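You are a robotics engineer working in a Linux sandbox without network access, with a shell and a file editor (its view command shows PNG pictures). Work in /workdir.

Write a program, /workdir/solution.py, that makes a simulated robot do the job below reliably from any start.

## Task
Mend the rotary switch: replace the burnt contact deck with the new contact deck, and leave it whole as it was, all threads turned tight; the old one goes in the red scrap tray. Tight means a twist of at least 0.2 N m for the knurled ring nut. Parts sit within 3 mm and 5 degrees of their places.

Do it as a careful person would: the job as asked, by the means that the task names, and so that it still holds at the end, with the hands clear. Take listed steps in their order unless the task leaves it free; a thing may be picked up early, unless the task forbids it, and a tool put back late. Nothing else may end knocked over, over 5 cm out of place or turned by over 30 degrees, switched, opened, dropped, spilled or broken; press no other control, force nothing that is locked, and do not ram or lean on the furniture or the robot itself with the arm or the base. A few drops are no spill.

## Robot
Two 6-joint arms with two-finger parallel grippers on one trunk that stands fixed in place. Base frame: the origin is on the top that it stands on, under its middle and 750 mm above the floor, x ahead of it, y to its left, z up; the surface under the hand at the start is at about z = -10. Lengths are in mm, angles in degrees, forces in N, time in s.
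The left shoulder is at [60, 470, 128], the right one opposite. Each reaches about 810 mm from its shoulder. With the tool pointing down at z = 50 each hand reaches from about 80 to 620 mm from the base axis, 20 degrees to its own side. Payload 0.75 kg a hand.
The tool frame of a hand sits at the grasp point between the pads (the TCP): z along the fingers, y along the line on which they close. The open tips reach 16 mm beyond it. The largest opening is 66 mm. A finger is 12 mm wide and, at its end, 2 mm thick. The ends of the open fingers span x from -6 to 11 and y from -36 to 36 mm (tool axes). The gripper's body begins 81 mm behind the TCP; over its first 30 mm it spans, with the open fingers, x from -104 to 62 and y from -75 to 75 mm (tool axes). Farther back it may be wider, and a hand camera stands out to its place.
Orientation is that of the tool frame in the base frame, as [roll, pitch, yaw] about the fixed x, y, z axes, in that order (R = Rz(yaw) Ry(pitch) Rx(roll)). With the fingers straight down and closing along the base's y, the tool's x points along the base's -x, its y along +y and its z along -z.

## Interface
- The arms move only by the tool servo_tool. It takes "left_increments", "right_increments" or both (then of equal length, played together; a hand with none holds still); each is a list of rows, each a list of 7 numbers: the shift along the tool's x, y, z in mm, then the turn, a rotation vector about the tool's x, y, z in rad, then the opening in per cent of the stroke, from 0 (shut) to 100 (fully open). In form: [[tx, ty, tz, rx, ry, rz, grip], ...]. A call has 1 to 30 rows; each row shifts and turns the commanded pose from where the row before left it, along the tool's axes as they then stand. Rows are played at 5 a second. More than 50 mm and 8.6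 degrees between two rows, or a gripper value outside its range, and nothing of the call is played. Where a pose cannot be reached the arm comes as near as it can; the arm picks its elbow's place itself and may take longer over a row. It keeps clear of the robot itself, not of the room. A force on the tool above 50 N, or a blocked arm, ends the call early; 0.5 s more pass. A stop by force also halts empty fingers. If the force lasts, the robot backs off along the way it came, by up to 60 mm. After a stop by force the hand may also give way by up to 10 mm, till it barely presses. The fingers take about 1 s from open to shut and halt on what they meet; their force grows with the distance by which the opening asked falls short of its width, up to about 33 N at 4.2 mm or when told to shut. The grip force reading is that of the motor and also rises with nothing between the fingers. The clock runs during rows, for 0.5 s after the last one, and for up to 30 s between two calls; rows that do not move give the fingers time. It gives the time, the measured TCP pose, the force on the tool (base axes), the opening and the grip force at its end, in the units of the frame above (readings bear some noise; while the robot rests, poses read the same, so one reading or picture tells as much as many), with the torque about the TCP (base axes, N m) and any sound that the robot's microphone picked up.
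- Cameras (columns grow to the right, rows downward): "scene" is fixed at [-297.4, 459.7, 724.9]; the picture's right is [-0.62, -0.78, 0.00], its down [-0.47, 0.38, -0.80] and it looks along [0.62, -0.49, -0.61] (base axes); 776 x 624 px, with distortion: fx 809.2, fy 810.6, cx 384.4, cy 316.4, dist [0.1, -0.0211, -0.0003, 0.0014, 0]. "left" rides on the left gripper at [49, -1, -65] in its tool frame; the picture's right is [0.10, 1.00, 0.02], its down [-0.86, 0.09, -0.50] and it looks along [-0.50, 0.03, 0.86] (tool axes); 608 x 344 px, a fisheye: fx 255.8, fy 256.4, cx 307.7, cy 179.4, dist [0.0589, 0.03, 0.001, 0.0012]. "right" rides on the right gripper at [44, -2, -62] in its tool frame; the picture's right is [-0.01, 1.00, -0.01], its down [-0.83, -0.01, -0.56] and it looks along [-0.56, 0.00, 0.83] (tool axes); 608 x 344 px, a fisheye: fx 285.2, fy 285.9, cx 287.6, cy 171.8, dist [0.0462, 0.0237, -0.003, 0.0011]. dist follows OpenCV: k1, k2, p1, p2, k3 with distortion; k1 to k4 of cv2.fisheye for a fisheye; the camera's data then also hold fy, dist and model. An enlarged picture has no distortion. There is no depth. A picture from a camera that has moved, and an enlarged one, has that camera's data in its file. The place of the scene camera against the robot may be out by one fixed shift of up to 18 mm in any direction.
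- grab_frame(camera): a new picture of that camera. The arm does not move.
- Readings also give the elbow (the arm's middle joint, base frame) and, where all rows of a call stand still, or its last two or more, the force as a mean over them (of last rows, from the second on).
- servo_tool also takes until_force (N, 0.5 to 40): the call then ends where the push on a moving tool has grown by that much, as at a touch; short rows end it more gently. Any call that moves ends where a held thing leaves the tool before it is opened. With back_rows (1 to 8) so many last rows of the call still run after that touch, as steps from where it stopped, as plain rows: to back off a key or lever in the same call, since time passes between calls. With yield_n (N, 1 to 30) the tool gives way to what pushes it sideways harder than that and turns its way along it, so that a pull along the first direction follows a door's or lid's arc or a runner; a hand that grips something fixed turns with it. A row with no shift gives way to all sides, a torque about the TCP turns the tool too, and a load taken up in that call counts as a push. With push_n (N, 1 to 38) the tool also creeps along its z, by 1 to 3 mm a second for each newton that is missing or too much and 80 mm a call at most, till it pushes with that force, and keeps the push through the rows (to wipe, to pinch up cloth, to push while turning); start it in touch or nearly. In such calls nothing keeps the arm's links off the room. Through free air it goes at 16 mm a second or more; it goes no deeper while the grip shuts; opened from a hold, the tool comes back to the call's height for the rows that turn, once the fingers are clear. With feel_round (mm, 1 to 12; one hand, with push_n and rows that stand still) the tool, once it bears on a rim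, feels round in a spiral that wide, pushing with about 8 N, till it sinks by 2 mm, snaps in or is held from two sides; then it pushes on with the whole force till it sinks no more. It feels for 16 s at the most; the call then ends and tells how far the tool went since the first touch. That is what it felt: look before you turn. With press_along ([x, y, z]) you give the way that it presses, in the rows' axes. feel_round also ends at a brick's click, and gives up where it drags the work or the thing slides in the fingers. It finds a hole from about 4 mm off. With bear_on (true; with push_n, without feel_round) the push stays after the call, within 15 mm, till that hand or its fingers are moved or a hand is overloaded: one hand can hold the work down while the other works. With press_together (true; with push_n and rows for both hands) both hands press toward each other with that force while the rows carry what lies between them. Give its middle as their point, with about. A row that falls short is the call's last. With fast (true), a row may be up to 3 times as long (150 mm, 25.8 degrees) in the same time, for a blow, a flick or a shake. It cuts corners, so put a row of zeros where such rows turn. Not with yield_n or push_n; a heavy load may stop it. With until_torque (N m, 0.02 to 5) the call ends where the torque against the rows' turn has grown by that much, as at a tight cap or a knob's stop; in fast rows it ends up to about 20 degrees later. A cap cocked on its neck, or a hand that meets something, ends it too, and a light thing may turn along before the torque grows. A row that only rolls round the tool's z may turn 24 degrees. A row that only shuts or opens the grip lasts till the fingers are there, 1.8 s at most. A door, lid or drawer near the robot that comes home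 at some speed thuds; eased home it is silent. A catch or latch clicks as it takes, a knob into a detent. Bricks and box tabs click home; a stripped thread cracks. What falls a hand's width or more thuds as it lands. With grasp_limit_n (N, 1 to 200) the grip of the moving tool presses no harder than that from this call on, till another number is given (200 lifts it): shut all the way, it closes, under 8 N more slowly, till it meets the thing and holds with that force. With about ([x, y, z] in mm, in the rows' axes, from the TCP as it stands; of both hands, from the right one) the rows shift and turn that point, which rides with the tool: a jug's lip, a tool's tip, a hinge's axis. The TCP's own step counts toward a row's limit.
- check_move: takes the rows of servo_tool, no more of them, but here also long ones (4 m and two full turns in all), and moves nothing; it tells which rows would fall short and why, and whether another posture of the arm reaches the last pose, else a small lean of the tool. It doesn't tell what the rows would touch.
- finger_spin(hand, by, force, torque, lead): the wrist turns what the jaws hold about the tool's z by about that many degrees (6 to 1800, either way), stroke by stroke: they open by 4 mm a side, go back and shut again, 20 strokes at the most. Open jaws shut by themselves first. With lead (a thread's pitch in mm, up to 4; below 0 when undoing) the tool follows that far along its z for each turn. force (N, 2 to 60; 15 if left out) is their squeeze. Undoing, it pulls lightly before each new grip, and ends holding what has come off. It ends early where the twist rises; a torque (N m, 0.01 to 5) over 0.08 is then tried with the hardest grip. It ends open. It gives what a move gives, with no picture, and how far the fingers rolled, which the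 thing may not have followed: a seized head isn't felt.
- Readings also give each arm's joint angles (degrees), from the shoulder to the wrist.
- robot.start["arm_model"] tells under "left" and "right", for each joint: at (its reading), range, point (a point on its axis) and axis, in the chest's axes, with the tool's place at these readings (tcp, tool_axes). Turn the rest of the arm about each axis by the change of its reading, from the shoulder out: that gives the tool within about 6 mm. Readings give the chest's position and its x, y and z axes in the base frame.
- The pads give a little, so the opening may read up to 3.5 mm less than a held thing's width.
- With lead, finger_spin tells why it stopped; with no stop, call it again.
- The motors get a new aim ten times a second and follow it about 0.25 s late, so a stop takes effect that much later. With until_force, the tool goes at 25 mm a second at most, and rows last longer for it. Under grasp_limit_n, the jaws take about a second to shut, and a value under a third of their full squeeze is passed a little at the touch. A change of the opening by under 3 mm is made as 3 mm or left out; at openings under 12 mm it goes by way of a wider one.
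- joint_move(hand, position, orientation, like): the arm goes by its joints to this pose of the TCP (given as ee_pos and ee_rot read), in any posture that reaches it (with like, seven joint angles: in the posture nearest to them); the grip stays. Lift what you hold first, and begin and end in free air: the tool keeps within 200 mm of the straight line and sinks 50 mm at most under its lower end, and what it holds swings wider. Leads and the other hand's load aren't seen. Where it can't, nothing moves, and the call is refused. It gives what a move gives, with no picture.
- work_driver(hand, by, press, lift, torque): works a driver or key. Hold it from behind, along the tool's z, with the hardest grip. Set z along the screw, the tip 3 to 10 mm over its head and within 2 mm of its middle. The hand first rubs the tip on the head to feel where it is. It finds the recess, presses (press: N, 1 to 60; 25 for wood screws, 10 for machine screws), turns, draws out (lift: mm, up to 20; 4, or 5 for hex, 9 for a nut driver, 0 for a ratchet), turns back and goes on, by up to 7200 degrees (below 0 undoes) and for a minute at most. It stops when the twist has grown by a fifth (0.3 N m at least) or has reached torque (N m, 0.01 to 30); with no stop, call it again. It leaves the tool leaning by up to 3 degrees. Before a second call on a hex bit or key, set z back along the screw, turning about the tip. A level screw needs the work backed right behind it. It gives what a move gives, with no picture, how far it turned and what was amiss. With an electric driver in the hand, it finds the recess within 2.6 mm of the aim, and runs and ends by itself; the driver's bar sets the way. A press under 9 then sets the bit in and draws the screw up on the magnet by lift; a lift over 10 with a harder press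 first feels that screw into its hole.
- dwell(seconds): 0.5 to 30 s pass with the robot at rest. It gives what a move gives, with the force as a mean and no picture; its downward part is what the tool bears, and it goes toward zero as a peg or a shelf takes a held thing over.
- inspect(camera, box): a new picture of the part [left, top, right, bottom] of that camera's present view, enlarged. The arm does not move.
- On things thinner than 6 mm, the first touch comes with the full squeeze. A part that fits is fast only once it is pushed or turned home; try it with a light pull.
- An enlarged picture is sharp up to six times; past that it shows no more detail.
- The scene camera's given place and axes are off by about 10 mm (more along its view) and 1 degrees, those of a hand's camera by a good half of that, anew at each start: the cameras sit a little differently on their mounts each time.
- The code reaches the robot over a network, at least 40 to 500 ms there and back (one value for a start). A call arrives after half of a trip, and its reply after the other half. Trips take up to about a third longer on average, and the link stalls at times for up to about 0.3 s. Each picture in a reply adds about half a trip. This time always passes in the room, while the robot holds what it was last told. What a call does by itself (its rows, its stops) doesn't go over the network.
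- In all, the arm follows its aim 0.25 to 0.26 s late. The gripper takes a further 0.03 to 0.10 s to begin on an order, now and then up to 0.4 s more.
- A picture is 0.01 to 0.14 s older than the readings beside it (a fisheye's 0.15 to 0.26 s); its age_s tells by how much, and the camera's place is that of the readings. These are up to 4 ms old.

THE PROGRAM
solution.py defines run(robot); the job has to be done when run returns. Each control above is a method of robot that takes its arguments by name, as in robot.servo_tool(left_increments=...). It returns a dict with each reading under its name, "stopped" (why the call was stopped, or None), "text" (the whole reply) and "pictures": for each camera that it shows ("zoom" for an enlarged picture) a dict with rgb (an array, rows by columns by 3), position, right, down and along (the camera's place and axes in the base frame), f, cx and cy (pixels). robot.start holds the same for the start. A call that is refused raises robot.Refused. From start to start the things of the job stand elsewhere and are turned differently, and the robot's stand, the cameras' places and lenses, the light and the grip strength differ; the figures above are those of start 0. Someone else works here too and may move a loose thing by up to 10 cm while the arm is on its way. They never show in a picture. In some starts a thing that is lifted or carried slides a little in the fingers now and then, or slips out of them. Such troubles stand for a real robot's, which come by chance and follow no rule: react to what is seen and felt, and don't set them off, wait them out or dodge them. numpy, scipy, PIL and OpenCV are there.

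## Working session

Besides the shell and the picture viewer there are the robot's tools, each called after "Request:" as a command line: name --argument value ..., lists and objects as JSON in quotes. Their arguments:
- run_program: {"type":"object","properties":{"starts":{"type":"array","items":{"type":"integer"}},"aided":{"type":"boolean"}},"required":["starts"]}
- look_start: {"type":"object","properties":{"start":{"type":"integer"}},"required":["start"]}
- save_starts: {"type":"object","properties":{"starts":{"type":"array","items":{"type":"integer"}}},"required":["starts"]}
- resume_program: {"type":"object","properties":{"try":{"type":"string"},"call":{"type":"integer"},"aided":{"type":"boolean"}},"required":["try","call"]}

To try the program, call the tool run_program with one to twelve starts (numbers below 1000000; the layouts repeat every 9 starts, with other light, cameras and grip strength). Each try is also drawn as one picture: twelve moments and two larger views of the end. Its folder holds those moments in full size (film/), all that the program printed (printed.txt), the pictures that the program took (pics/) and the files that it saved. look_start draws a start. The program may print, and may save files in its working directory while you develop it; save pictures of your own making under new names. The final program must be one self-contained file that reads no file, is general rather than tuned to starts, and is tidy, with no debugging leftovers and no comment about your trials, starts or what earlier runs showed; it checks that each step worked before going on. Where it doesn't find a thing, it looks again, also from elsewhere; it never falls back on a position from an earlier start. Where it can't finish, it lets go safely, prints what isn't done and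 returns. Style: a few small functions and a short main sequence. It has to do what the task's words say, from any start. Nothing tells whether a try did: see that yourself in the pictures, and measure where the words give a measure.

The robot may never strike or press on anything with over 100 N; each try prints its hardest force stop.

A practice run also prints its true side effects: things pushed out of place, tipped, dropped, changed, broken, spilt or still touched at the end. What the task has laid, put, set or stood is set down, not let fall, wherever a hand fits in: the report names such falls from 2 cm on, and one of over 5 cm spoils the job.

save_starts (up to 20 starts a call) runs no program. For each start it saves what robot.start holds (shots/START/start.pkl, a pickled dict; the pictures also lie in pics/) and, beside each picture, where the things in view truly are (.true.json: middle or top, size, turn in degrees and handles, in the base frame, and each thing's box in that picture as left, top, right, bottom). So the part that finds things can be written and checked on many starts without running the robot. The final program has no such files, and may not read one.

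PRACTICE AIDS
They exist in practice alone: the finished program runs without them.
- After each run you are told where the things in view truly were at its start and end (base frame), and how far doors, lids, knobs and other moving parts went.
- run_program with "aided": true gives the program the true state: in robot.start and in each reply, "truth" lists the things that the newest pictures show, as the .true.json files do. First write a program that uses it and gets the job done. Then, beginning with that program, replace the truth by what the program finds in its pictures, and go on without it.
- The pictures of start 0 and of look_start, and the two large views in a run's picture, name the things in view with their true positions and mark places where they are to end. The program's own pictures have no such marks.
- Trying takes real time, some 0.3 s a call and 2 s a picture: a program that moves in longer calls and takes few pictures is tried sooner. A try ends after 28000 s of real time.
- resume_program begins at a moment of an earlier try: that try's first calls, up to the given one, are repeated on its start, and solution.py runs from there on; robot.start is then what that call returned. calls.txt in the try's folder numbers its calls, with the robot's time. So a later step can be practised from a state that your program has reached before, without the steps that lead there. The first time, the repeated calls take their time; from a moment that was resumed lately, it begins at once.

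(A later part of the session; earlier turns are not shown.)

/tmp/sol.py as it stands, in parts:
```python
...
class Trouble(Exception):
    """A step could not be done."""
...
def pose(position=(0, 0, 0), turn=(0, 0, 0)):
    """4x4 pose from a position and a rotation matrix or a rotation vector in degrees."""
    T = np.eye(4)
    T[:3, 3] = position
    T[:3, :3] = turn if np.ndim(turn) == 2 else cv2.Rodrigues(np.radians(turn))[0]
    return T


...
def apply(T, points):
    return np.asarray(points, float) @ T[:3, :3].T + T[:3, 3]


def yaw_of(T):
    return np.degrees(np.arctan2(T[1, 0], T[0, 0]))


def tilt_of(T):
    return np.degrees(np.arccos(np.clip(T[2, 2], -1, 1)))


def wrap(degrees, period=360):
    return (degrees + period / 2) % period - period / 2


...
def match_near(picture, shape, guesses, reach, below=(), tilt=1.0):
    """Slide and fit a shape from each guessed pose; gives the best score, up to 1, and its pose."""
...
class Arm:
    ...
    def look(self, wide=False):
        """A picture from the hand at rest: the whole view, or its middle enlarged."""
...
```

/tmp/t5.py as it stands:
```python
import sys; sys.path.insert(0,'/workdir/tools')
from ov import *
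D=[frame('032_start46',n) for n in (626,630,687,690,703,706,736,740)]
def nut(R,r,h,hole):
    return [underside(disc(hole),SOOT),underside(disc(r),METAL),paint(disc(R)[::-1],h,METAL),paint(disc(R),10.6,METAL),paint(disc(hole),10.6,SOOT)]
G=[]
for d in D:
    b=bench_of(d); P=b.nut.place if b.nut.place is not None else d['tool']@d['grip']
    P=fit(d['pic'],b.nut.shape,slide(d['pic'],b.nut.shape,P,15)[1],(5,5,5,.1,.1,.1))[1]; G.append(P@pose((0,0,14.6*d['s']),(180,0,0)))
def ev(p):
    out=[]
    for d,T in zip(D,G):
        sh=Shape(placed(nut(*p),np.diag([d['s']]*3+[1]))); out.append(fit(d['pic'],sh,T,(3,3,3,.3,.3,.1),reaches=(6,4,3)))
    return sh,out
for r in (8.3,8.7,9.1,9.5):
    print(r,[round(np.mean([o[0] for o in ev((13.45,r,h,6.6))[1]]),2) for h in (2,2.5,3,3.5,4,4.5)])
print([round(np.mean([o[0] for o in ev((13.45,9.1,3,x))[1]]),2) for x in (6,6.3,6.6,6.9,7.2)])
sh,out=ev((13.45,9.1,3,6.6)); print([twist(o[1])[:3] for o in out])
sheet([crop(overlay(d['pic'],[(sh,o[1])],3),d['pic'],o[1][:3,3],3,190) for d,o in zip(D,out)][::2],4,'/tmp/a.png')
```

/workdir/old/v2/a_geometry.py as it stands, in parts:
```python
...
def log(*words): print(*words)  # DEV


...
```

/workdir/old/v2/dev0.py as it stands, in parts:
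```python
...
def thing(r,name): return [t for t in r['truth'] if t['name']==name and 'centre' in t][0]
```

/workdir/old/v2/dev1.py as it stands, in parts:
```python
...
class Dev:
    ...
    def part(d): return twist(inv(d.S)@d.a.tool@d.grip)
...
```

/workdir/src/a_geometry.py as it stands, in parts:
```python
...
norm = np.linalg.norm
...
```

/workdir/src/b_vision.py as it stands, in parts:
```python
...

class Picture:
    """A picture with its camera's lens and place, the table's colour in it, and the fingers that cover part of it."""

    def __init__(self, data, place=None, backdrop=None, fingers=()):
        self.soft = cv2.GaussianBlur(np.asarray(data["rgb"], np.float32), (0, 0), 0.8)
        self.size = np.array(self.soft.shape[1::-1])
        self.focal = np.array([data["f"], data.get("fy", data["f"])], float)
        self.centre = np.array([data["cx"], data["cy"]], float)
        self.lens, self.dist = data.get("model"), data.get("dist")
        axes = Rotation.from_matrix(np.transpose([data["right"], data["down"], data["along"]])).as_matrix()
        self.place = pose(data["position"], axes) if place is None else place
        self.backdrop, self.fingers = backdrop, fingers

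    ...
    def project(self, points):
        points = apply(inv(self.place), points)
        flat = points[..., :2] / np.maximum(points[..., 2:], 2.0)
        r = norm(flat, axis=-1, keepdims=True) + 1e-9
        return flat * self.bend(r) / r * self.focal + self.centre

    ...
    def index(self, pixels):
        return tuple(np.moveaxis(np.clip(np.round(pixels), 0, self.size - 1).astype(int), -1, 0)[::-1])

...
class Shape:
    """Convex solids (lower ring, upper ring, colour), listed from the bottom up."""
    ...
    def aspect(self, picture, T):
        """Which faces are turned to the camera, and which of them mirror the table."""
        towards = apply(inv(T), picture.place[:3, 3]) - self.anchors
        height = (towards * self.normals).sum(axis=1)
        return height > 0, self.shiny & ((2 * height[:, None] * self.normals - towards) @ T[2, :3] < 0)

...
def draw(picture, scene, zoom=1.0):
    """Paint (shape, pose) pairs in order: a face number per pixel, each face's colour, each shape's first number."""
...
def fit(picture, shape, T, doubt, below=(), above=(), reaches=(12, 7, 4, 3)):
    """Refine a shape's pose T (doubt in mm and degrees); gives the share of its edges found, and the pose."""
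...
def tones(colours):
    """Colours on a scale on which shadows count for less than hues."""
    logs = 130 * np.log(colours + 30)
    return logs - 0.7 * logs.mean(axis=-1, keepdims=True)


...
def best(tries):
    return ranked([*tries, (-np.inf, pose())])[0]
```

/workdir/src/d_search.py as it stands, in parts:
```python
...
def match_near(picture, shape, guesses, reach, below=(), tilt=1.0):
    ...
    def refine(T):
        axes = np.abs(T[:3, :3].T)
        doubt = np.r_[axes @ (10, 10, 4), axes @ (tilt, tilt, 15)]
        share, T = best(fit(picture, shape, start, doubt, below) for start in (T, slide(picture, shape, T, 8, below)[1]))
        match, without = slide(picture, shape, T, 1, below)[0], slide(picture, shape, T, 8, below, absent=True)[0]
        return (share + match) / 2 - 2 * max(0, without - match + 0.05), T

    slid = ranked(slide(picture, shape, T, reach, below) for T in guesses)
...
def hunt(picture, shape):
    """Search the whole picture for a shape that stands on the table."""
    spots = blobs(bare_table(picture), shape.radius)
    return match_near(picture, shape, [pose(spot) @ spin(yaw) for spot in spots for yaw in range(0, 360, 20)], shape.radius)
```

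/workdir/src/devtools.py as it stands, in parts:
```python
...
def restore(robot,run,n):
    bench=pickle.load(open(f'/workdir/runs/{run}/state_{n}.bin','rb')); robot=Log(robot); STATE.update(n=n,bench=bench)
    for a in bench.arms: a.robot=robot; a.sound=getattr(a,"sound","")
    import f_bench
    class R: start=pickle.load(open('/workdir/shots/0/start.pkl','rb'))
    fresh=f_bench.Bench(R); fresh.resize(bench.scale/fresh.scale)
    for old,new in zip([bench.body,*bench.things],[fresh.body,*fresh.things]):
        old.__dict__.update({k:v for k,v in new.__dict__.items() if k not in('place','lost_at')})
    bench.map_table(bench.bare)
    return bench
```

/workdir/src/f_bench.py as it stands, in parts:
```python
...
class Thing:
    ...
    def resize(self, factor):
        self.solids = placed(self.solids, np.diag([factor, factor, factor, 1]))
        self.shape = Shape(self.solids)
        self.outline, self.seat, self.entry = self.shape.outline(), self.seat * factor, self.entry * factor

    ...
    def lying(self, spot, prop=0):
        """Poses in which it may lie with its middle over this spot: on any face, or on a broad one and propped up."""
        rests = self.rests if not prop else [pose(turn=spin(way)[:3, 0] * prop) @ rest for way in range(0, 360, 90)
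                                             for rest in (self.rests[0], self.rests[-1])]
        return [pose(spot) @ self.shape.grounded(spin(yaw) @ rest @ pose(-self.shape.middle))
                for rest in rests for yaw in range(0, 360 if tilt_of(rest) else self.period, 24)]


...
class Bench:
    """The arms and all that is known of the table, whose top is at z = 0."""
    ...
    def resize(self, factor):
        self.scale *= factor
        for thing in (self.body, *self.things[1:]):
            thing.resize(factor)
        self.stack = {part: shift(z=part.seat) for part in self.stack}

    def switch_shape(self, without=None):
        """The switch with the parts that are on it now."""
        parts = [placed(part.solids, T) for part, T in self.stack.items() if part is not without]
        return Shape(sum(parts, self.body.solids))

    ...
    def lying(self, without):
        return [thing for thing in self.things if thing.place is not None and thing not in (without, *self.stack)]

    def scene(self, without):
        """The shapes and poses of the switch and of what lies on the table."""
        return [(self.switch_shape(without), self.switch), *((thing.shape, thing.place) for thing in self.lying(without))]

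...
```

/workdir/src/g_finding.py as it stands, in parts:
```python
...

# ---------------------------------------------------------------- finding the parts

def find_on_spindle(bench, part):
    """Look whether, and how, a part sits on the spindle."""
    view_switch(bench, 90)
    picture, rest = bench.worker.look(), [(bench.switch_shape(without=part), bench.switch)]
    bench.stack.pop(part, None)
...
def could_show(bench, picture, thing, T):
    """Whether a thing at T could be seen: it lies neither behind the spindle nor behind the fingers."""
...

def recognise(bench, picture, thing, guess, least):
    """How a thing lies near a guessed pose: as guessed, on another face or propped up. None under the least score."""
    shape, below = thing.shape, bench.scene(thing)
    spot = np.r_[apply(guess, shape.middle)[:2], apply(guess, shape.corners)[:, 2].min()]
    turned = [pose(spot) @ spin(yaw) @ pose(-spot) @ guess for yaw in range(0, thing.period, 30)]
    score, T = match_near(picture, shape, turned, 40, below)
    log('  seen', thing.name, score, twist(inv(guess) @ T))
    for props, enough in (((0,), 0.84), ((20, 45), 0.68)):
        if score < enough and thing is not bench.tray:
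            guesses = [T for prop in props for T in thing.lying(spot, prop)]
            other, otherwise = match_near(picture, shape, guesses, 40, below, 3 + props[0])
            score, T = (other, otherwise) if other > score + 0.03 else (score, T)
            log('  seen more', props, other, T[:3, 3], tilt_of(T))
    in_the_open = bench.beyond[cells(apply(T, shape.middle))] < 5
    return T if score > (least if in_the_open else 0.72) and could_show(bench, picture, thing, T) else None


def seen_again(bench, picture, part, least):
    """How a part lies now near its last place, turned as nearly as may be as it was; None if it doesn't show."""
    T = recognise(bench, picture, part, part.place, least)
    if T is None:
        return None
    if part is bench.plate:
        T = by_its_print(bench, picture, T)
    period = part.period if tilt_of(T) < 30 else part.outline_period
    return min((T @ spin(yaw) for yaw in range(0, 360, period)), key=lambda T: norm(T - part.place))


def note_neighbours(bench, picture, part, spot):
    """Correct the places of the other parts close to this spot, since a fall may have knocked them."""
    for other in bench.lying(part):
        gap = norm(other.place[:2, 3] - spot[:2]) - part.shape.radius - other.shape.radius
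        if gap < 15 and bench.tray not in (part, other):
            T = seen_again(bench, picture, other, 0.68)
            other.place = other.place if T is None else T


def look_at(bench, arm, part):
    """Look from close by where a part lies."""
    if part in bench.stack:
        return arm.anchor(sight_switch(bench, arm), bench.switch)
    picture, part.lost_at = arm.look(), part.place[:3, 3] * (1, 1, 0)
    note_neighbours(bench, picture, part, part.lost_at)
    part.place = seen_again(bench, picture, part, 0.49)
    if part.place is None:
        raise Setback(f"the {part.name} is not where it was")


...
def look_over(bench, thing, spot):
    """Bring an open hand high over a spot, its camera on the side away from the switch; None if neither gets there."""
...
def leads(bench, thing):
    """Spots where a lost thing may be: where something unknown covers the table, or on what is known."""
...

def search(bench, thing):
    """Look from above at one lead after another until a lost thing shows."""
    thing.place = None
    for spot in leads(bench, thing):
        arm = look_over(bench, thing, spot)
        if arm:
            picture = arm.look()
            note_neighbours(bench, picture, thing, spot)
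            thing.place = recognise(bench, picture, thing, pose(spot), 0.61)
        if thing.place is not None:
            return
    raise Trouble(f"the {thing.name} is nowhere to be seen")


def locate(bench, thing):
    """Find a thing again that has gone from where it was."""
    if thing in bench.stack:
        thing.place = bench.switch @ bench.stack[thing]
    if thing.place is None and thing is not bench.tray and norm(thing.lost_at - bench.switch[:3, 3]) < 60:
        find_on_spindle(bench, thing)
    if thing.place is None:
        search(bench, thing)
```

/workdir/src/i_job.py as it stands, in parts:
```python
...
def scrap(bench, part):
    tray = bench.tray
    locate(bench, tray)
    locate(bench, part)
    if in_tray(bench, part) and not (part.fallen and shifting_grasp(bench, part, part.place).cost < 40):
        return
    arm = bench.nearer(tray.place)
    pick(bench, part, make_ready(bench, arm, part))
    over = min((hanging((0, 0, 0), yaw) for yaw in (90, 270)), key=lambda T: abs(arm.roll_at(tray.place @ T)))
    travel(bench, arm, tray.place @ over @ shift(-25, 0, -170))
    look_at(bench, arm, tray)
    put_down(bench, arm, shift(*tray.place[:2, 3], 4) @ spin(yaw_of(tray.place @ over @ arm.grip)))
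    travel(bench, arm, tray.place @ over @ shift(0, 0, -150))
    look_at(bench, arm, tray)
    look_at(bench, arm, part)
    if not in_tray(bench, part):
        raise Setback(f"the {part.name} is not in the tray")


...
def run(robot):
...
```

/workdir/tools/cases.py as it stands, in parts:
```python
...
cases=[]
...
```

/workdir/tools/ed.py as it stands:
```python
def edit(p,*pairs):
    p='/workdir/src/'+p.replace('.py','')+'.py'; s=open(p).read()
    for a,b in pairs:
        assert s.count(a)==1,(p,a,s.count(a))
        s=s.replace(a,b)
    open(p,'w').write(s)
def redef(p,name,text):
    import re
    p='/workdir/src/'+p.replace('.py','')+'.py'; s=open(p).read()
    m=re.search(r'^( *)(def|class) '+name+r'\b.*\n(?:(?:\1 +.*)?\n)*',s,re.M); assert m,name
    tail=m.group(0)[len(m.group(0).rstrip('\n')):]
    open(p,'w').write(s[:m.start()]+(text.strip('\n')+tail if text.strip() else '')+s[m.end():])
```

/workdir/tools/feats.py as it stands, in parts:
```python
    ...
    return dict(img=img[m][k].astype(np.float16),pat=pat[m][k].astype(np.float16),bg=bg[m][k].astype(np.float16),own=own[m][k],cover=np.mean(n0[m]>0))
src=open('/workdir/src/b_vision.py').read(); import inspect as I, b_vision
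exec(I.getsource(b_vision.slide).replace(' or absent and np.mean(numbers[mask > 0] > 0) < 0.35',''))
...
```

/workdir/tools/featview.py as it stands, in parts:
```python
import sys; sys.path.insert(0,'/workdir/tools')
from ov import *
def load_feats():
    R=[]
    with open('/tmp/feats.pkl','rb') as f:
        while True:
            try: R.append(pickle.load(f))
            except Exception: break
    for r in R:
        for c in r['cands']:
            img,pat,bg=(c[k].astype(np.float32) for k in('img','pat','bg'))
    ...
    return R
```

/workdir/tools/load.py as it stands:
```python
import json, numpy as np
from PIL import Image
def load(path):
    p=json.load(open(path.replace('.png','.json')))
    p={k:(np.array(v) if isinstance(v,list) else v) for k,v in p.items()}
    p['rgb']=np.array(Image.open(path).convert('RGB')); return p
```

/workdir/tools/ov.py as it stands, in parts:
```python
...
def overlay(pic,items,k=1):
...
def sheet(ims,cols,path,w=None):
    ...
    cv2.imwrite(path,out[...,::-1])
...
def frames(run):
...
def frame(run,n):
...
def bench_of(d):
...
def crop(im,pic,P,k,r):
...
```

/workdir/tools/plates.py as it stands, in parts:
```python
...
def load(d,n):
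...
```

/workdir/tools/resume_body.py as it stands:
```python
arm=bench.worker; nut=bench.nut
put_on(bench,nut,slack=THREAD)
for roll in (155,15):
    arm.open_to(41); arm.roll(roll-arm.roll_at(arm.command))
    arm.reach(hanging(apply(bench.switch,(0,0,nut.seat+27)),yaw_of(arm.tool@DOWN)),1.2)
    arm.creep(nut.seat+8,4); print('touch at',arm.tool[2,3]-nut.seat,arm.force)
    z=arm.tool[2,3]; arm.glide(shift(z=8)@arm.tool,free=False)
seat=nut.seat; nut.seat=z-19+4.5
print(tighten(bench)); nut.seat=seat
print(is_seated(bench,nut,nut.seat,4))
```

```bash
cd /workdir/tools; python - <<'E'
from ed import edit, redef
redef('b_vision.py','slide','''
def miniature(picture, shape, T, below):
    """On a scale that suits a shape: that scale, the picture's tones, the drawn ones, the shape's pixels and those left in view."""
    span = np.ptp(picture.project(apply(T, shape.corners)), axis=0).max()
    zoom = 1 / np.clip(np.round(span / 60), 1, 6)
    numbers, palette, firsts = draw(picture, [*below, (shape, T)], zoom)
    first, end = firsts[len(below):len(below) + 2]
    small = tones(cv2.resize(picture.soft, numbers.shape[::-1], interpolation=cv2.INTER_AREA))
    return zoom, small, palette[numbers], (numbers >= first) & (numbers < end), numbers < end


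def slide(picture, shape, T, reach, below=()):
    """Slide the drawn shape over the picture by up to reach mm; gives the best match and its pose."""
    middle, eye = apply(T, shape.middle), picture.place[:3, 3]
    zoom, small, drawing, own, in_view = miniature(picture, shape, T, below)
    mask = cv2.dilate(own.astype(np.uint8), np.ones((7, 7))) & in_view
    x, y, w, h = cv2.boundingRect(mask)
    if mask.sum() < 60:
        return -1.0, T
    pad = int(reach / norm(middle - eye) * picture.focal[0] * zoom * 1.2) + 1
    area = np.pad(small - tones(picture.backdrop), ((pad, pad), (pad, pad), (0, 0)))[y:y + h + 2 * pad, x:x + w + 2 * pad]
    mask = mask[y:y + h, x:x + w].astype(np.float32)
    pattern = tones(cv2.GaussianBlur(drawing[y:y + h, x:x + w], (0, 0), 0.8))
    pattern = (pattern - pattern[mask > 0].mean(axis=0)) * mask[..., None]

    def sums(image, kernel):
        return cv2.matchTemplate(np.ascontiguousarray(image, np.float32), kernel, cv2.TM_CCORR)

    spread = sums((area ** 2).sum(axis=2), mask) - sum(sums(area[..., c], mask) ** 2 for c in range(3)) / mask.sum()
    match = sums(area, pattern) / np.sqrt((np.maximum(spread, 0) + 100 * mask.sum()) * (norm(pattern) ** 2 + 25 * mask.sum()))
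    _, peak, _, where = cv2.minMaxLoc(match)
    ray = picture.ray(picture.project(middle) + (np.array(where) - pad) / zoom)
    return peak, pose(eye + ray * (middle - eye)[2] / min(ray[2], -0.1) - middle) @ T


def absence(picture, shape, T, below):
    """The share of a shape's pixels that look less like it than like what is known to lie behind it."""
    zoom, small, drawing, own, _ = miniature(picture, shape, T, below)
    numbers, palette, _ = draw(picture, below, zoom)
    there, gone = (norm(small[own] - tones(colours), axis=1) for colours in (drawing[own], palette[numbers[own]]))
    return np.clip(0.5 + (there - gone) / 30, 0, 1).sum() / max(own.sum(), 1)
''')
edit('b_vision.py',("On a scale that suits a shape: that scale, the picture's tones, the drawn ones, the shape's pixels and those left in view.","A scale that suits a shape and, on it, the picture's tones, the drawing, the shape's pixels and those in view."))
edit('d_search.py',("""        match, without = slide(picture, shape, T, 1, below)[0], slide(picture, shape, T, 8, below, absent=True)[0]
        return (share + match) / 2 - 2 * max(0, without - match + 0.05), T
""","""        strayed = min(norm((T - guess)[:2, 3]) for guess in guesses) > reach + 35
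        return 0.6 * share + 0.4 * (slide(picture, shape, T, 1, below)[0] - absence(picture, shape, T, below)) - strayed, T
"""))
edit('g_finding.py',
('''def recognise(bench, picture, thing, guess, least):
    """How a thing lies near a guessed pose: as guessed, on another face or propped up. None under the least score."""''',
'''def recognise(bench, picture, thing, guess):
    """The best match of a thing near a guessed pose, as guessed, on another face or propped up: its score and its pose."""'''),
("""    return T if score > (least if in_the_open else 0.72) and could_show(bench, picture, thing, T) else None
""","""    return score if (in_the_open or score > 0.72) and could_show(bench, picture, thing, T) else 0.0, T
"""),
("""    T = recognise(bench, picture, part, part.place, least)
    if T is None:
""","""    score, T = recognise(bench, picture, part, part.place)
    if score < least:
"""),
("other, 0.68)","other, CLEAR)"),("part, 0.49)","part, FAINT)"),("((20, 45), 0.68)","((20, 45), CLEAR)"),
("""finding the parts

""","""finding the parts

FAINT, CLEAR = 0.45, 0.68  # scores of a match that may be true, and of one that leaves no doubt


"""),
("""    if thing.place is None:
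        search(bench, thing)""","""    if thing.place is None or len(thing.tried) > 1 and thing not in bench.stack:
        search(bench, thing)"""),
("Find a thing again that has gone from where it was.","Find a thing again that has gone from where it was, or that the hand keeps missing."))
redef('g_finding.py','search','''
def search(bench, thing):
    """Look from above at one lead after another until a lost thing shows clearly, or else settle for its best match."""
    thing.place, visited, matches = None, [], []
    for spot in leads(bench, thing):
        arm = all(norm(spot - other) > 15 for other in visited) and look_over(bench, thing, spot)
        if arm:
            picture = arm.look()
            visited.append(spot)
            note_neighbours(bench, picture, thing, spot)
            matches.append(recognise(bench, picture, thing, pose(spot)))
        if best(matches)[0] > CLEAR:
            break
    score, T = best(matches)
    if score < FAINT:
        raise Trouble(f"the {thing.name} is nowhere to be seen")
    thing.place = T
''')
edit('i_job.py',("part.place).cost < 40):","part.place).cost < 3):"))
E
cd ..; cat > /tmp/t4.py <<'E'
import sys,os; os.environ['OMP_NUM_THREADS']=os.environ['OPENBLAS_NUM_THREADS']='1'; sys.path.insert(0,'/workdir/tools')
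from ov import *
cv2.setNumThreads(1)
def one(run):
    F=frames(run); log_=open(f'/workdir/runs/{run}/log.txt').read(); end=int(re.findall(r'#(\d+)',log_.split('STEP take_off knob')[0])[-1])
    D=[frame(run,n) for n in F if n<=end and 'zoom' not in F[n][1]]; last=frame(run,min(n for n in F if n>end)); b=bench_of(last)
    D=D[-16:]; out=run[4:]; t=time.time()
    b0=Bench(FakeRobot)
    for name,shape,P,views in (('sw',b0.switch_shape(),b.switch,D[:8]),('tray',b.tray.shape,b.tray.place,D[8:]),('deck',b.deck.shape,b.deck.place,D[8:])):
        H=[hunt(d['pic'],shape) for d in views]
        good=lambda T: norm((T-P)[:2,3])<45 and abs(wrap(yaw_of(T)-yaw_of(P),360 if name=='deck' else 180))<20
        out+=f"  {name} {max([s for s,T in H if good(T)],default=0):.2f} near {max([s for s,T in H if not good(T) and norm((T-P)[:2,3])<60],default=0):.2f} far {max([s for s,T in H if norm((T-P)[:2,3])>=60],default=0):.2f}"
    return out+f' {time.time()-t:.0f}s'
if __name__=='__main__':
    from multiprocessing import Pool
    runs=[r.split('/')[-1] for r in sorted(glob.glob('/workdir/runs/064_*')+glob.glob('/workdir/runs/059_*'))]
    with Pool(2) as p:
        for o in p.imap(one,runs): print(o,flush=True)
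E
timeout 570 python /tmp/t4.py
```

```text
start147  sw 0.79 near 0.00 far 0.24  tray 0.95 near 0.00 far 0.17  deck 0.63 near 0.00 far 0.33 50s
start154  sw 0.84 near 0.00 far 0.11  tray 0.94 near 0.00 far 0.33  deck 0.74 near 0.00 far 0.41 52s
start155  sw 0.88 near 0.00 far 0.11  tray 0.94 near 0.00 far 0.29  deck 0.87 near 0.00 far -0.16 50s
start156  sw 0.81 near 0.00 far 0.10  tray 0.94 near 0.53 far 0.10  deck 0.74 near -0.05 far 0.46 50s
start157  sw 0.86 near 0.00 far 0.17  tray 0.84 near 0.00 far -0.01  deck 0.82 near 0.00 far 0.56 53s
start158  sw 0.83 near 0.53 far 0.47  tray 0.77 near 0.69 far 0.02  deck 0.84 near 0.00 far 0.45 54s
start159  sw 0.89 near 0.00 far 0.12  tray 0.82 near 0.33 far -0.02  deck 0.77 near 0.56 far 0.32 49s
start160  sw 0.88 near 0.00 far 0.19  tray 0.79 near 0.00 far 0.02  deck 0.85 near 0.00 far 0.47 56s
start161  sw 0.84 near 0.00 far 0.00  tray 0.86 near 0.00 far 0.63  deck 0.78 near 0.00 far 0.26 52s
start162  sw 0.89 near 0.00 far 0.22  tray 0.94 near 0.76 far 0.00  deck 0.78 near 0.00 far 0.53 60s
start220  sw 0.83 near 0.00 far 0.28  tray 0.80 near 0.00 far 0.53  deck 0.71 near 0.00 far 0.32 48s
start221  sw 0.89 near 0.62 far 0.50  tray 0.90 near 0.00 far 0.20  deck 0.80 near 0.00 far 0.54 51s
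start222  sw 0.91 near 0.00 far 0.36  tray 0.83 near 0.41 far -0.22  deck 0.79 near 0.00 far 0.29 51s
start223  sw 0.85 near 0.78 far 0.00  tray 0.72 near 0.00 far -0.07  deck 0.78 near 0.00 far 0.31 50s
start224  sw 0.89 near 0.00 far 0.43  tray 0.76 near 0.00 far -0.03  deck 0.72 near 0.00 far 0.38 49s
start225  sw 0.90 near 0.00 far 0.25  tray 0.92 near 0.00 far 0.04  deck 0.79 near 0.00 far 0.63 52s
start226  sw 0.87 near 0.00 far 0.12  tray 0.91 near 0.00 far -0.34  deck 0.74 near 0.00 far 0.28 50s
start227  sw 0.89 near 0.00 far 0.00  tray 0.94 near 0.53 far 0.02  deck 0.81 near 0.00 far 0.51 48s
start228  sw 0.82 near 0.00 far 0.12  tray 0.94 near 0.48 far 0.06  deck 0.75 near 0.00 far 0.41 54s
start229  sw 0.89 near 0.00 far 0.20  tray 0.81 near 0.63 far 0.03  deck 0.80 near 0.00 far 0.53 46s
start230  sw 0.90 near 0.53 far 0.12  tray 0.90 near 0.00 far 0.04  deck 0.78 near 0.00 far 0.35 48s
```

```bash
cd /workdir/tools; python - <<'E'
from ed import edit, redef
edit('b_vision.py',
("""    there, gone = (norm(small[own] - tones(colours), axis=1) for colours in (drawing[own], palette[numbers[own]]))
""","""    there, gone = (norm(small[own] - tones(softened(colours)[own]), axis=1) for colours in (drawing, palette[numbers]))
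"""),
("tones(cv2.GaussianBlur(drawing[y:y + h, x:x + w], (0, 0), 0.8))","tones(softened(drawing[y:y + h, x:x + w]))"),
("""cv2.GaussianBlur(np.asarray(data["rgb"], np.float32), (0, 0), 0.8)""","""softened(data["rgb"])"""),
("class Picture:","""def softened(image):
    return cv2.GaussianBlur(np.asarray(image, np.float32), (0, 0), 0.8)


class Picture:"""))
E
cd ..; python - <<'E'
s=open('/tmp/t4.py').read()
a=s.index("        out+=f"); b=s.index("    return out")
s=s[:a]+'''        C=[(fit(d['pic'],shape,T,np.full(6,.01),reaches=(3,))[0],slide(d['pic'],shape,T,1)[0],absence(d['pic'],shape,T,()),sc,T) for d,(sc,T) in zip(views,H) if np.isfinite(sc)]
        g=max([c for c in C if good(c[4])],key=lambda c:c[3]); f=max([c for c in C if norm((c[4]-P)[:2,3])>=60],key=lambda c:c[3],default=(0,0,0,0))
        out+=f"  {name} "+' '.join(f'{100*x:.0f}' for x in g[:4])+' / '+' '.join(f'{100*x:.0f}' for x in f[:4])
'''+s[b:]
s=s.replace("sorted(glob.glob('/workdir/runs/064_*')+glob.glob('/workdir/runs/059_*'))]","sorted(glob.glob('/workdir/runs/064_*')+glob.glob('/workdir/runs/059_*')) if r[-3:] in '147 154 156 157 161 162 220 221 223 224 225 229']")
open('/tmp/t5.py','w').write(s)
E
timeout 570 python /tmp/t5.py
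```

```text
start147  sw 85 91 10 82 / 25 42 19 24  tray 100 92 1 96 / 27 42 38 18  deck 76 66 17 67 / 19 43 0 33 55s
start154  sw 89 93 12 86 / 13 61 51 13  tray 100 88 1 95 / 48 42 33 34  deck 86 70 6 77 / 29 48 2 43 55s
start156  sw 78 93 3 83 / 10 57 45 11  tray 99 89 0 95 / 30 26 43 11  deck 81 69 5 76 / 37 60 6 46 52s
start157  sw 87 93 5 88 / 0 67 23 18  tray 89 86 8 85 / 24 24 62 -0  deck 92 78 5 84 / 57 55 1 57 53s
start161  sw 89 91 10 87 / 0 0 0 0  tray 91 87 11 86 / 77 59 12 66  deck 86 73 4 80 / 0 69 0 27 57s
start162  sw 94 93 5 91 / 15 49 14 23  tray 98 91 1 95 / 0 0 0 0  deck 87 74 4 81 / 55 48 9 53 60s
start220  sw 90 90 11 86 / 38 21 6 29  tray 74 88 1 80 / 80 49 35 53  deck 85 68 9 74 / 35 33 4 33 54s
start221  sw 92 94 4 91 / 53 78 32 51  tray 90 94 2 91 / 42 43 56 20  deck 89 73 2 82 / 36 62 0 55 58s
start223  sw 90 91 9 88 / 0 0 0 0  tray 70 85 11 73 / 25 48 100 -7  deck 82 76 4 79 / 34 34 4 33 56s
start224  sw 94 93 7 91 / 58 41 18 44  tray 69 88 5 78 / 40 24 90 -3  deck 83 70 10 75 / 41 42 1 39 56s
start225  sw 95 93 6 91 / 19 51 16 26  tray 97 88 0 93 / 40 39 100 4  deck 86 76 4 82 / 55 66 0 64 55s
start229  sw 89 93 3 91 / 23 58 44 21  tray 84 85 8 81 / 36 30 73 3  deck 92 77 8 82 / 54 52 0 53 51s
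```

```bash
cd /workdir; echo "recover(bench); persist(bench,*steps[i]); persist(bench,stand_down)" > tools/resume_body.py; cp tools/dev_resume.py solution.py; ls runs/064_start228/state_* runs/064_start229/state_* runs/064_start231/state_* | sed 's/.*start//; s/state_//; s/.bin//' | sort -t/ -k1,1n -k2,2n | tr '\n' ' '; sed -i "s/if k not in('place','lost_at')/if k not in('place','lost_at','fallen')/" src/devtools.py
```

```text
228/0 228/102 228/146 228/238 228/254 228/299 228/355 228/445 228/464 228/532 228/556 228/590 228/604 228/683 228/722 228/733 228/792 228/863 228/898 228/1010 229/0 229/99 229/142 229/233 229/307 229/353 229/379 229/456 229/534 229/563 229/652 229/737 229/797 229/813 229/825 229/847 229/867 229/879 229/890 229/917 229/935 229/957 231/0 231/99 231/149 231/276 231/304 231/321 231/353 231/423 231/434 231/445 231/456 231/467 231/603 231/654 231/749 231/817 231/864 231/996 231/1129 231/1197 
```

Request:
resume_program --try "064_start228" --call 556 --aided true

```text
start 228: the program ran to its end; ended at 1365 s after 334 calls; force stops 0; side effects: none; picture: runs/065_start228/film.png
truly, at the start (base frame, mm): new contact deck middle [114.0, -14.0, 5.0], turned -70.0 degrees; scale plate middle [305.0, 25.0, 65.0], turned -102.0 degrees; knurled ring nut middle [305.0, 25.0, 75.0], turned 155.0 degrees; pointer knob middle [306.0, 25.0, 94.0], turned -102.0 degrees; burnt contact deck middle [305.0, 25.0, 54.0], turned -102.0 degrees; red scrap tray top [335.0, -136.0, 2.0], turned -99.0 degrees; red scrap tray middle [335.0, -136.0, 10.0], turned -99.0 degrees; switch leaflet middle [592.0, 64.0, 121.0], turned -100.0 degrees
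truly, at the end (base frame, mm): new contact deck middle [305.0, 25.0, 54.0], turned -102.0 degrees; scale plate middle [305.0, 24.0, 65.0], turned -103.0 degrees; knurled ring nut middle [305.0, 25.0, 75.0], turned 148.0 degrees; pointer knob middle [280.0, 175.0, 10.0], turned -135.0 degrees; burnt contact deck middle [334.0, -135.0, 9.0], turned 165.0 degrees; red scrap tray top [335.0, -136.0, 2.0], turned -99.0 degrees; red scrap tray middle [335.0, -136.0, 10.0], turned -99.0 degrees; switch leaflet middle [592.0, 64.0, 121.0], turned -100.0 degrees
resuming 064_start228 556
The ring nut took a twist of 0.40 N m.
```

Request:
resume_program --try "064_start229" --call 797 --aided true

```text
start 229: the program ran to its end; ended at 2409 s after 510 calls; force stops 0; side effects: none; picture: runs/066_start229/film.png
truly, at the start (base frame, mm): new contact deck middle [176.0, -25.0, 2.0], turned -53.0 degrees; scale plate middle [240.0, 93.0, 66.0], turned -76.0 degrees; knurled ring nut middle [240.0, 93.0, 77.0], turned 163.0 degrees; pointer knob middle [240.0, 94.0, 97.0], turned -76.0 degrees; burnt contact deck middle [240.0, 93.0, 54.0], turned -76.0 degrees; red scrap tray top [369.0, -160.0, -2.0], turned -91.0 degrees; switch leaflet middle [440.0, 226.0, 132.0], turned -71.0 degrees; red scrap tray middle [369.0, -160.0, 5.0], turned -91.0 degrees
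truly, at the end (base frame, mm): new contact deck middle [239.0, 93.0, 54.0], turned -76.0 degrees; scale plate middle [239.0, 93.0, 66.0], turned -76.0 degrees; knurled ring nut middle [240.0, 93.0, 76.0], turned 103.0 degrees; pointer knob middle [239.0, 238.0, 8.0], turned -135.0 degrees; burnt contact deck middle [367.0, -169.0, 6.0], turned 177.0 degrees; red scrap tray top [369.0, -160.0, -2.0], turned -91.0 degrees; switch leaflet middle [440.0, 226.0, 132.0], turned -71.0 degrees; red scrap tray middle [369.0, -160.0, 5.0], turned -91.0 degrees
resuming 064_start229 797
Setback in trying to screw on the ring nut: the ring nut is not where it was.
Setback in trying to screw on the ring nut: the ring nut is not where it was.
Setback in trying to screw on the ring nut: the ring nut calls for another grasp.
Setback in trying to screw on the ring nut: the ring nut calls for another grasp.
Setback in trying to screw on the ring nut: the ring nut calls for another grasp.
Setback in trying to screw on the ring nut: the ring nut is not where it was.
Setback in trying to screw on the ring nut: the ring nut calls for another grasp.
Setback in trying to screw on the ring nut: the ring nut calls for another grasp.
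Setback in trying to screw on the ring nut: the ring nut is not where it was.
The ring nut took a twist of 0.40 N m.
```

Request:
resume_program --try "064_start231" --call 353 --aided true

```text
start 231: the program ran to its end; ended at 859 s after 168 calls; force stops 0; side effects: none; picture: runs/067_start231/film.png
truly, at the start (base frame, mm): new contact deck middle [200.0, -138.0, 4.0], turned -80.0 degrees; scale plate middle [310.0, 11.0, 64.0], turned -101.0 degrees; knurled ring nut middle [310.0, 11.0, 73.0], turned 38.0 degrees; pointer knob middle [311.0, 11.0, 93.0], turned -101.0 degrees; burnt contact deck middle [310.0, 11.0, 52.0], turned -101.0 degrees; red scrap tray top [435.0, -273.0, 0.0], turned -128.0 degrees; switch leaflet middle [477.0, 76.0, 134.0], turned -100.0 degrees; red scrap tray middle [435.0, -273.0, 8.0], turned -128.0 degrees
truly, at the end (base frame, mm): new contact deck middle [200.0, -138.0, 4.0], turned -80.0 degrees; scale plate middle [323.0, 130.0, 1.0], turned -79.0 degrees; knurled ring nut middle [168.0, 140.0, 1.0], turned -10.0 degrees; pointer knob middle [263.0, 152.0, 9.0], turned -137.0 degrees; burnt contact deck middle [436.0, -275.0, 8.0], turned -39.0 degrees; red scrap tray top [435.0, -273.0, 0.0], turned -128.0 degrees; red scrap tray middle [435.0, -273.0, 8.0], turned -128.0 degrees; switch leaflet middle [477.0, 76.0, 134.0], turned -99.0 degrees
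resuming 064_start231 353
```

```bash
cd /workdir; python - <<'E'
import re
L=open('runs/066_start229/log.txt').read().split('\n'); n=0; on=False
for l in L:
    if l.startswith('      #'): n=int(l.split()[0][1:])
    if l.startswith('pick'): on=True
    if l.startswith('lead'): on=False
    if on and re.match(r'pick|SETB|put_d|  seen more \(20|  gripped',l): print(n,re.sub(r' +',' ',l)[:110])
E
```

```text
803 pick left ring nut -90.0 90.0 7.53 [158.01 183.27 4.86 61.87 78.02 79.54]
809  seen more (20, 45) 0.65 [165.19 190.22 -1.7 ] 68.0
813  seen more (20, 45) 0.41 [180.68 211.04 3.49] 128.75
813 SETBACK the ring nut is not where it was
829 pick left ring nut -90.0 62.0 3.43 [156.99 185.83 7.33 -63.69 51.33 -60.19]
834  seen more (20, 45) 0.34 [147.28 182.34 -1.55] 78.87
834 SETBACK the ring nut is not where it was
858 pick left ring nut 180.0 90.0 4.86 [156.81 187.06 8.4 -7.86 77.93 19.49]
863  seen more (20, 45) 0.69 [162.76 190.64 -4.1 ] 83.15
863 SETBACK the ring nut calls for another grasp
887 pick left ring nut -0.0 62.0 5.29 [157.12 188.11 6.17 -8.57 76.43 15.89]
892 SETBACK the ring nut calls for another grasp
916 pick left ring nut 60.0 45.0 3.55 [157.13 187.82 7.79 -58.65 53.68 -53.2 ]
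921  seen more (20, 45) 0.67 [158.33 178.32 1.69] 95.03
921 SETBACK the ring nut calls for another grasp
945 pick left ring nut -90.0 62.0 5.3 [157.81 185.13 6.38 -70.03 45.56 -70.52]
950  seen more (20, 45) 0.33 [184.23 135.49 -1.04] 50.01
950 SETBACK the ring nut is not where it was
974 pick left ring nut -30.0 45.0 6.81 [157.01 186.85 7.21 -8.02 77.04 18.46]
979  seen more (20, 45) 0.6 [161.15 181.66 6.56] 89.22
979 SETBACK the ring nut calls for another grasp
1003 pick left ring nut 180.0 90.0 6.73 [157.23 187.07 5.84 -10.12 77.14 12.02]
1008  seen more (20, 45) 0.69 [162.99 191.2 -3.04] 81.5
1008 SETBACK the ring nut calls for another grasp
1032 pick left ring nut -90.0 62.0 7.88 [153.22 186.02 13.87 -74.69 59.15 -58.96]
1037  seen more (20, 45) 0.26 [156.65 184.03 14.06] 89.31
1040  seen more (20, 45) 0.2 [156.87 183.83 14.15] 89.1
1040 SETBACK the ring nut is not where it was
1064 pick left ring nut 180.0 90.0 8.85 [157.47 184.62 4.9 -5.12 80.08 19.05]
1069  seen more (20, 45) 0.66 [151.88 188. 3.48] 88.98
1072  seen more (20, 45) 0.55 [150.93 186.24 4.88] 88.1
1083  gripped 26.9 27.93 [ 0.13 -0.44 -1.61 -0.2 0.15 -0.19]
1086 put_down left ring nut [164.19 198.98 8.26 -5.86 44.67 14.27] 44.93
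1111 pick left ring nut -0.0 20.0 1.79 [163.5 197.3 3.24 -5.92 43.32 13.06]
1137  gripped 26.7 27.93 [ 0.19 0.51 -0.02 -0.38 0.12 0.14]
1140 put_down left ring nut [168. 199.99 0.01 -0.09 -0.01 15. ] 0.09
1168 pick left ring nut -90.0 0.0 0.23 [167.58 200.24 -4.64 -0.38 -0.08 14.57]
1184  gripped 26.6 28.2 [ 0.61 0.57 0.5 0.13 0.14 -0.47]
```

```bash
cd /workdir; cat > /tmp/t6.py <<'E'
import sys; sys.path.insert(0,'/workdir/tools')
from ov import *
ims=[]
for n in (809,813,834,863,892,921,979,1040,1072,1111+5):
    F=frames('066_start229'); n=min(k for k in F if k>=n)
    d=frame('066_start229',n); b=bench_of(d); pic=d['pic']; nut=b.nut
    g=[T for T in nut.lying(np.array([160,186,-4.])) if abs(tilt_of(T)-90)<1] if n<1100 else [nut.place]
    s,T=match_near(pic,nut.shape,g,20,b.scene(nut),3)
    print(n,round(s,2),apply(T,nut.shape.middle),T[:3,2],round(fit(pic,nut.shape,T,np.full(6,.01),reaches=(3,))[0],2),round(slide(pic,nut.shape,T,1)[0],2),round(absence(pic,nut.shape,T,()),2),d['truth']['nut'])
    mid=apply(T,nut.shape.middle); num,pal,_=draw(pic,[(nut.shape,T)])
    ims.append(np.vstack([crop(overlay(pic,[(nut.shape,T)],2),pic,mid,2,130),crop(cv2.resize(pal[num].clip(0,255).astype(np.uint8),None,fx=2,fy=2),pic,mid,2,130)]))
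sheet(ims,5,'/tmp/a.png')
E
python /tmp/t6.py
```

```text
809 0.55 [161.83 188.49   7.55] [ 0.97  0.24 -0.02] 0.75 0.57 0.31 (array([162., 187.,   8.]), 102.0, 90.0)
813 0.4 [156.39 191.84  13.1 ] [ 0.26 -0.97 -0.02] 0.49 0.41 0.15 (array([162., 187.,   8.]), 102.0, 90.0)
834 0.25 [161.06 185.87  10.56] [-0.98 -0.22  0.  ] 0.34 0.45 0.37 (array([162., 187.,   8.]), 102.0, 90.0)
863 0.64 [159.28 189.44  11.68] [-0.97 -0.23  0.09] 0.82 0.5 0.15 (array([162., 187.,   8.]), 102.0, 90.0)
892 0.67 [162.26 186.74  11.76] [0.98 0.22 0.02] 0.77 0.58 0.05 (array([162., 187.,   8.]), 102.0, 90.0)
921 0.55 [165.75 183.32   9.07] [ 0.98  0.22 -0.  ] 0.64 0.55 0.19 (array([162., 187.,   8.]), 102.0, 90.0)
979 0.57 [169.81 186.48  14.45] [-0.98 -0.21  0.01] 0.72 0.55 0.21 (array([162., 187.,   8.]), 102.0, 90.0)
1040 0.24 [161.49 184.61  11.28] [-0.97 -0.22 -0.03] 0.51 0.33 0.48 (array([162., 187.,   8.]), 102.0, 90.0)
1072 0.53 [156.83 187.69   7.21] [0.97 0.23 0.01] 0.72 0.5 0.27 (array([162., 187.,   8.]), 102.0, 90.0)
1117 0.61 [161.52 185.48   6.04] [0.61 0.21 0.77] 0.51 0.79 0.05 (array([164., 189.,  -1.]), 80.0, 0.0)
```

View /tmp/a.png

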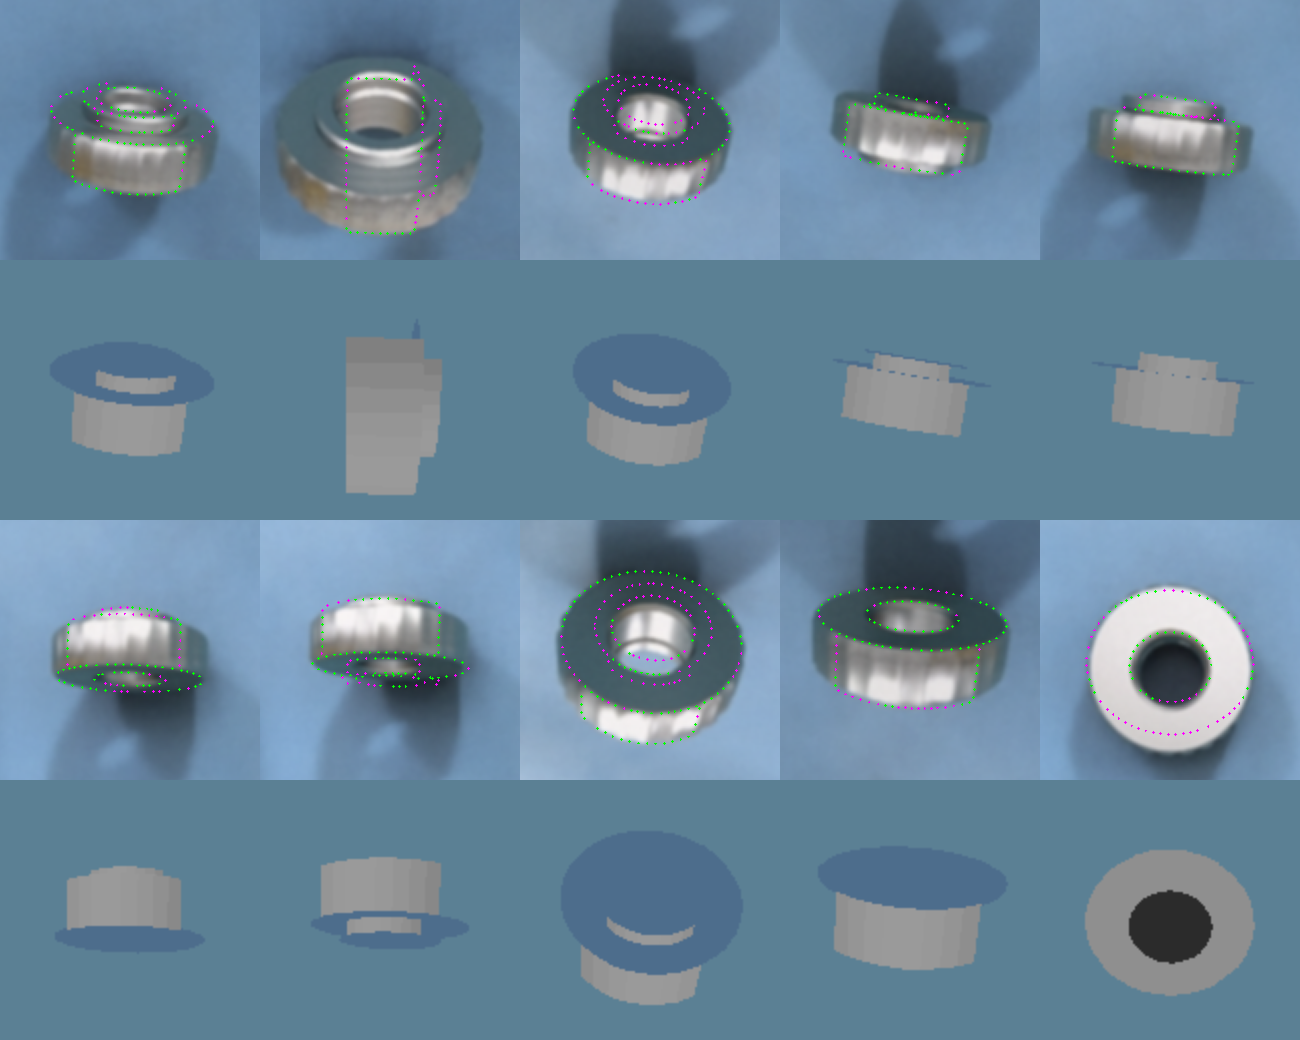

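```bash
cd /workdir; python tools/cases.py >/dev/null; cat > /tmp/t7.py <<'E'
import sys,os; os.environ['OMP_NUM_THREADS']=os.environ['OPENBLAS_NUM_THREADS']='1'; sys.path.insert(0,'/workdir/tools')
from ov import *
import g_finding; g_finding.log=lambda *a:None
cv2.setNumThreads(1)
C=[c for c in pickle.load(open('/tmp/cases.pkl','rb')) if c['name']=='ring nut' and 80<c['truth'][2]<100 and (c['spot'] is None or norm((c['spot']-c['truth'][0])[:2])<25)]
def variant(k,side):
    def facing(self,picture,T):
        turned,mirroring=self.aspect(picture,T); order=1 if apply(inv(T),picture.place[:3,3])[2]>self.middle[2] else -1
        return np.flatnonzero(turned&~(mirroring&(np.abs(self.normals[:,2])<0.5)&(abs(T[2,2])>0.85)))[::order]
    def shaded(self,picture,T):
        lit=self.colours*(0.68+0.32*np.abs(self.normals@T[2,:3]))[:,None]
        m=np.where(np.abs(self.normals[:,2:])<0.5,side*lit+(1-side)*k*picture.backdrop,np.where(self.colours<100,METAL,k*picture.backdrop))
        return np.where(self.aspect(picture,T)[1][:,None],m,lit)
    Shape.facing,Shape.shaded=facing,shaded
def one(c):
    d=frame(c['run'],c['n']); b=bench_of(d); g=pose(c['spot']) if c['spot'] is not None else b.nut.place
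    if norm((g[:3,3]-c['truth'][0])[:2])>35: return None
    s,T=recognise(b,d['pic'],b.nut,g)
    return c['run'][:3]+c['run'][9:]+f"/{c['truth'][1]:.0f}",s,tilt_of(T),np.degrees(np.arctan2(T[1,2],T[0,2]))
if __name__=='__main__':
    from multiprocessing import Pool
    import itertools
    for v in eval(sys.argv[1]):
        if v: variant(*v)
        with Pool(2) as p: R=[r for r in p.map(one,C[::int(sys.argv[2])]) if r]
        print(v,'mean',round(np.mean([r[1] for r in R]),2),'upright ok',sum(abs(r[2]-90)<6 for r in R),'/',len(R))
        for k,g in itertools.groupby(R,lambda r:r[0]): print('  ',k,' '.join(f'{100*s:.0f}:{t:.0f}@{a:.0f}' for _,s,t,a in g),flush=True)
E
timeout 575 python /tmp/t7.py "[None,(0.6,0.5)]" 1
```

```text
None mean 0.61 upright ok 21 / 46
   04045/-15 53:90@75 55:89@75
   048119/-77 46:91@-167 45:93@-165 55:92@-168 46:91@-167 47:71@14 49:88@12 49:92@-166 48:91@-166
   057147/43 48:88@-48 52:85@-47
   064229/102 64:89@13 69:92@14 67:68@11 41:129@167
   066229/102 66:65@14 44:44@5 76:75@17 34:79@10 78:75@15 76:77@17 68:83@-166 76:75@16 73:73@14 68:89@12 75:74@16 75:76@16 59:90@13 75:79@15 73:76@16 37:82@13 76:75@15 79:78@17 58:90@13 73:76@15 75:76@15 67:82@-167 75:79@16 77:76@15 46:90@13 43:89@13 74:76@17 68:89@15 66:90@13 59:89@13
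(0.6, 0.5) mean 0.68 upright ok 40 / 46
   04045/-15 62:89@75 66:89@75
   048119/-77 66:91@-166 56:94@-167 69:92@-168 62:91@-167 56:91@-166 64:92@-168 63:91@-167 61:91@-167
   057147/43 59:85@-48 63:86@-47
   064229/102 73:89@13 72:92@14 69:89@15 48:87@15
   066229/102 68:89@15 51:89@16 66:90@14 70:88@12 68:90@15 67:90@14 74:90@13 69:89@-164 66:90@14 74:90@13 71:90@13 66:90@15 70:90@13 69:90@-165 69:90@-166 73:89@13 76:81@16 68:89@-166 69:90@13 69:100@-163 73:81@16 71:90@13 67:90@-165 78:82@16 76:89@13 72:89@13 70:100@-163 76:82@13 77:89@13 75:89@13
```

```bash
cd /workdir; timeout 578 python /tmp/t7.py "[(0.45,0.45),(0.6,0.25)]" 1
```

```text
(0.45, 0.45) mean 0.66 upright ok 38 / 46
   04045/-15 55:89@75 60:89@75
   048119/-77 66:91@-167 56:94@-167 68:92@-168 62:91@-167 57:91@-166 63:92@-168 63:91@-167 61:91@-167
   057147/43 54:85@-48 56:86@-47
   064229/102 73:89@13 68:89@13 65:89@15 44:94@-166
   066229/102 64:89@15 47:128@-159 64:90@14 70:88@12 66:90@15 64:90@14 73:90@13 71:85@13 63:90@14 72:89@14 68:90@13 64:89@16 69:90@13 66:90@-165 62:91@14 72:89@13 74:86@15 69:100@-164 70:90@13 67:99@-163 70:82@16 72:90@13 67:99@-164 76:82@16 75:89@13 68:89@13 69:100@-163 73:84@16 76:89@13 75:89@13
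(0.6, 0.25) mean 0.67 upright ok 44 / 46
   04045/-15 61:89@75 66:89@75
   048119/-77 66:91@-167 56:94@-167 70:92@-168 63:91@-167 57:91@-166 65:92@-168 63:91@-167 62:91@-167
   057147/43 58:85@-48 62:86@-47
   064229/102 74:89@13 72:92@14 69:89@15 47:87@15
   066229/102 68:89@15 50:89@16 67:90@14 70:88@12 69:90@15 72:81@13 73:90@13 69:89@-164 66:90@14 69:90@14 72:90@13 66:89@16 69:90@13 69:90@-165 69:90@-166 72:89@13 68:89@-165 68:89@-166 70:90@13 65:89@-164 66:90@16 72:90@13 73:77@16 66:90@15 76:89@13 71:89@13 65:90@14 67:90@-166 75:89@13 74:89@13
```

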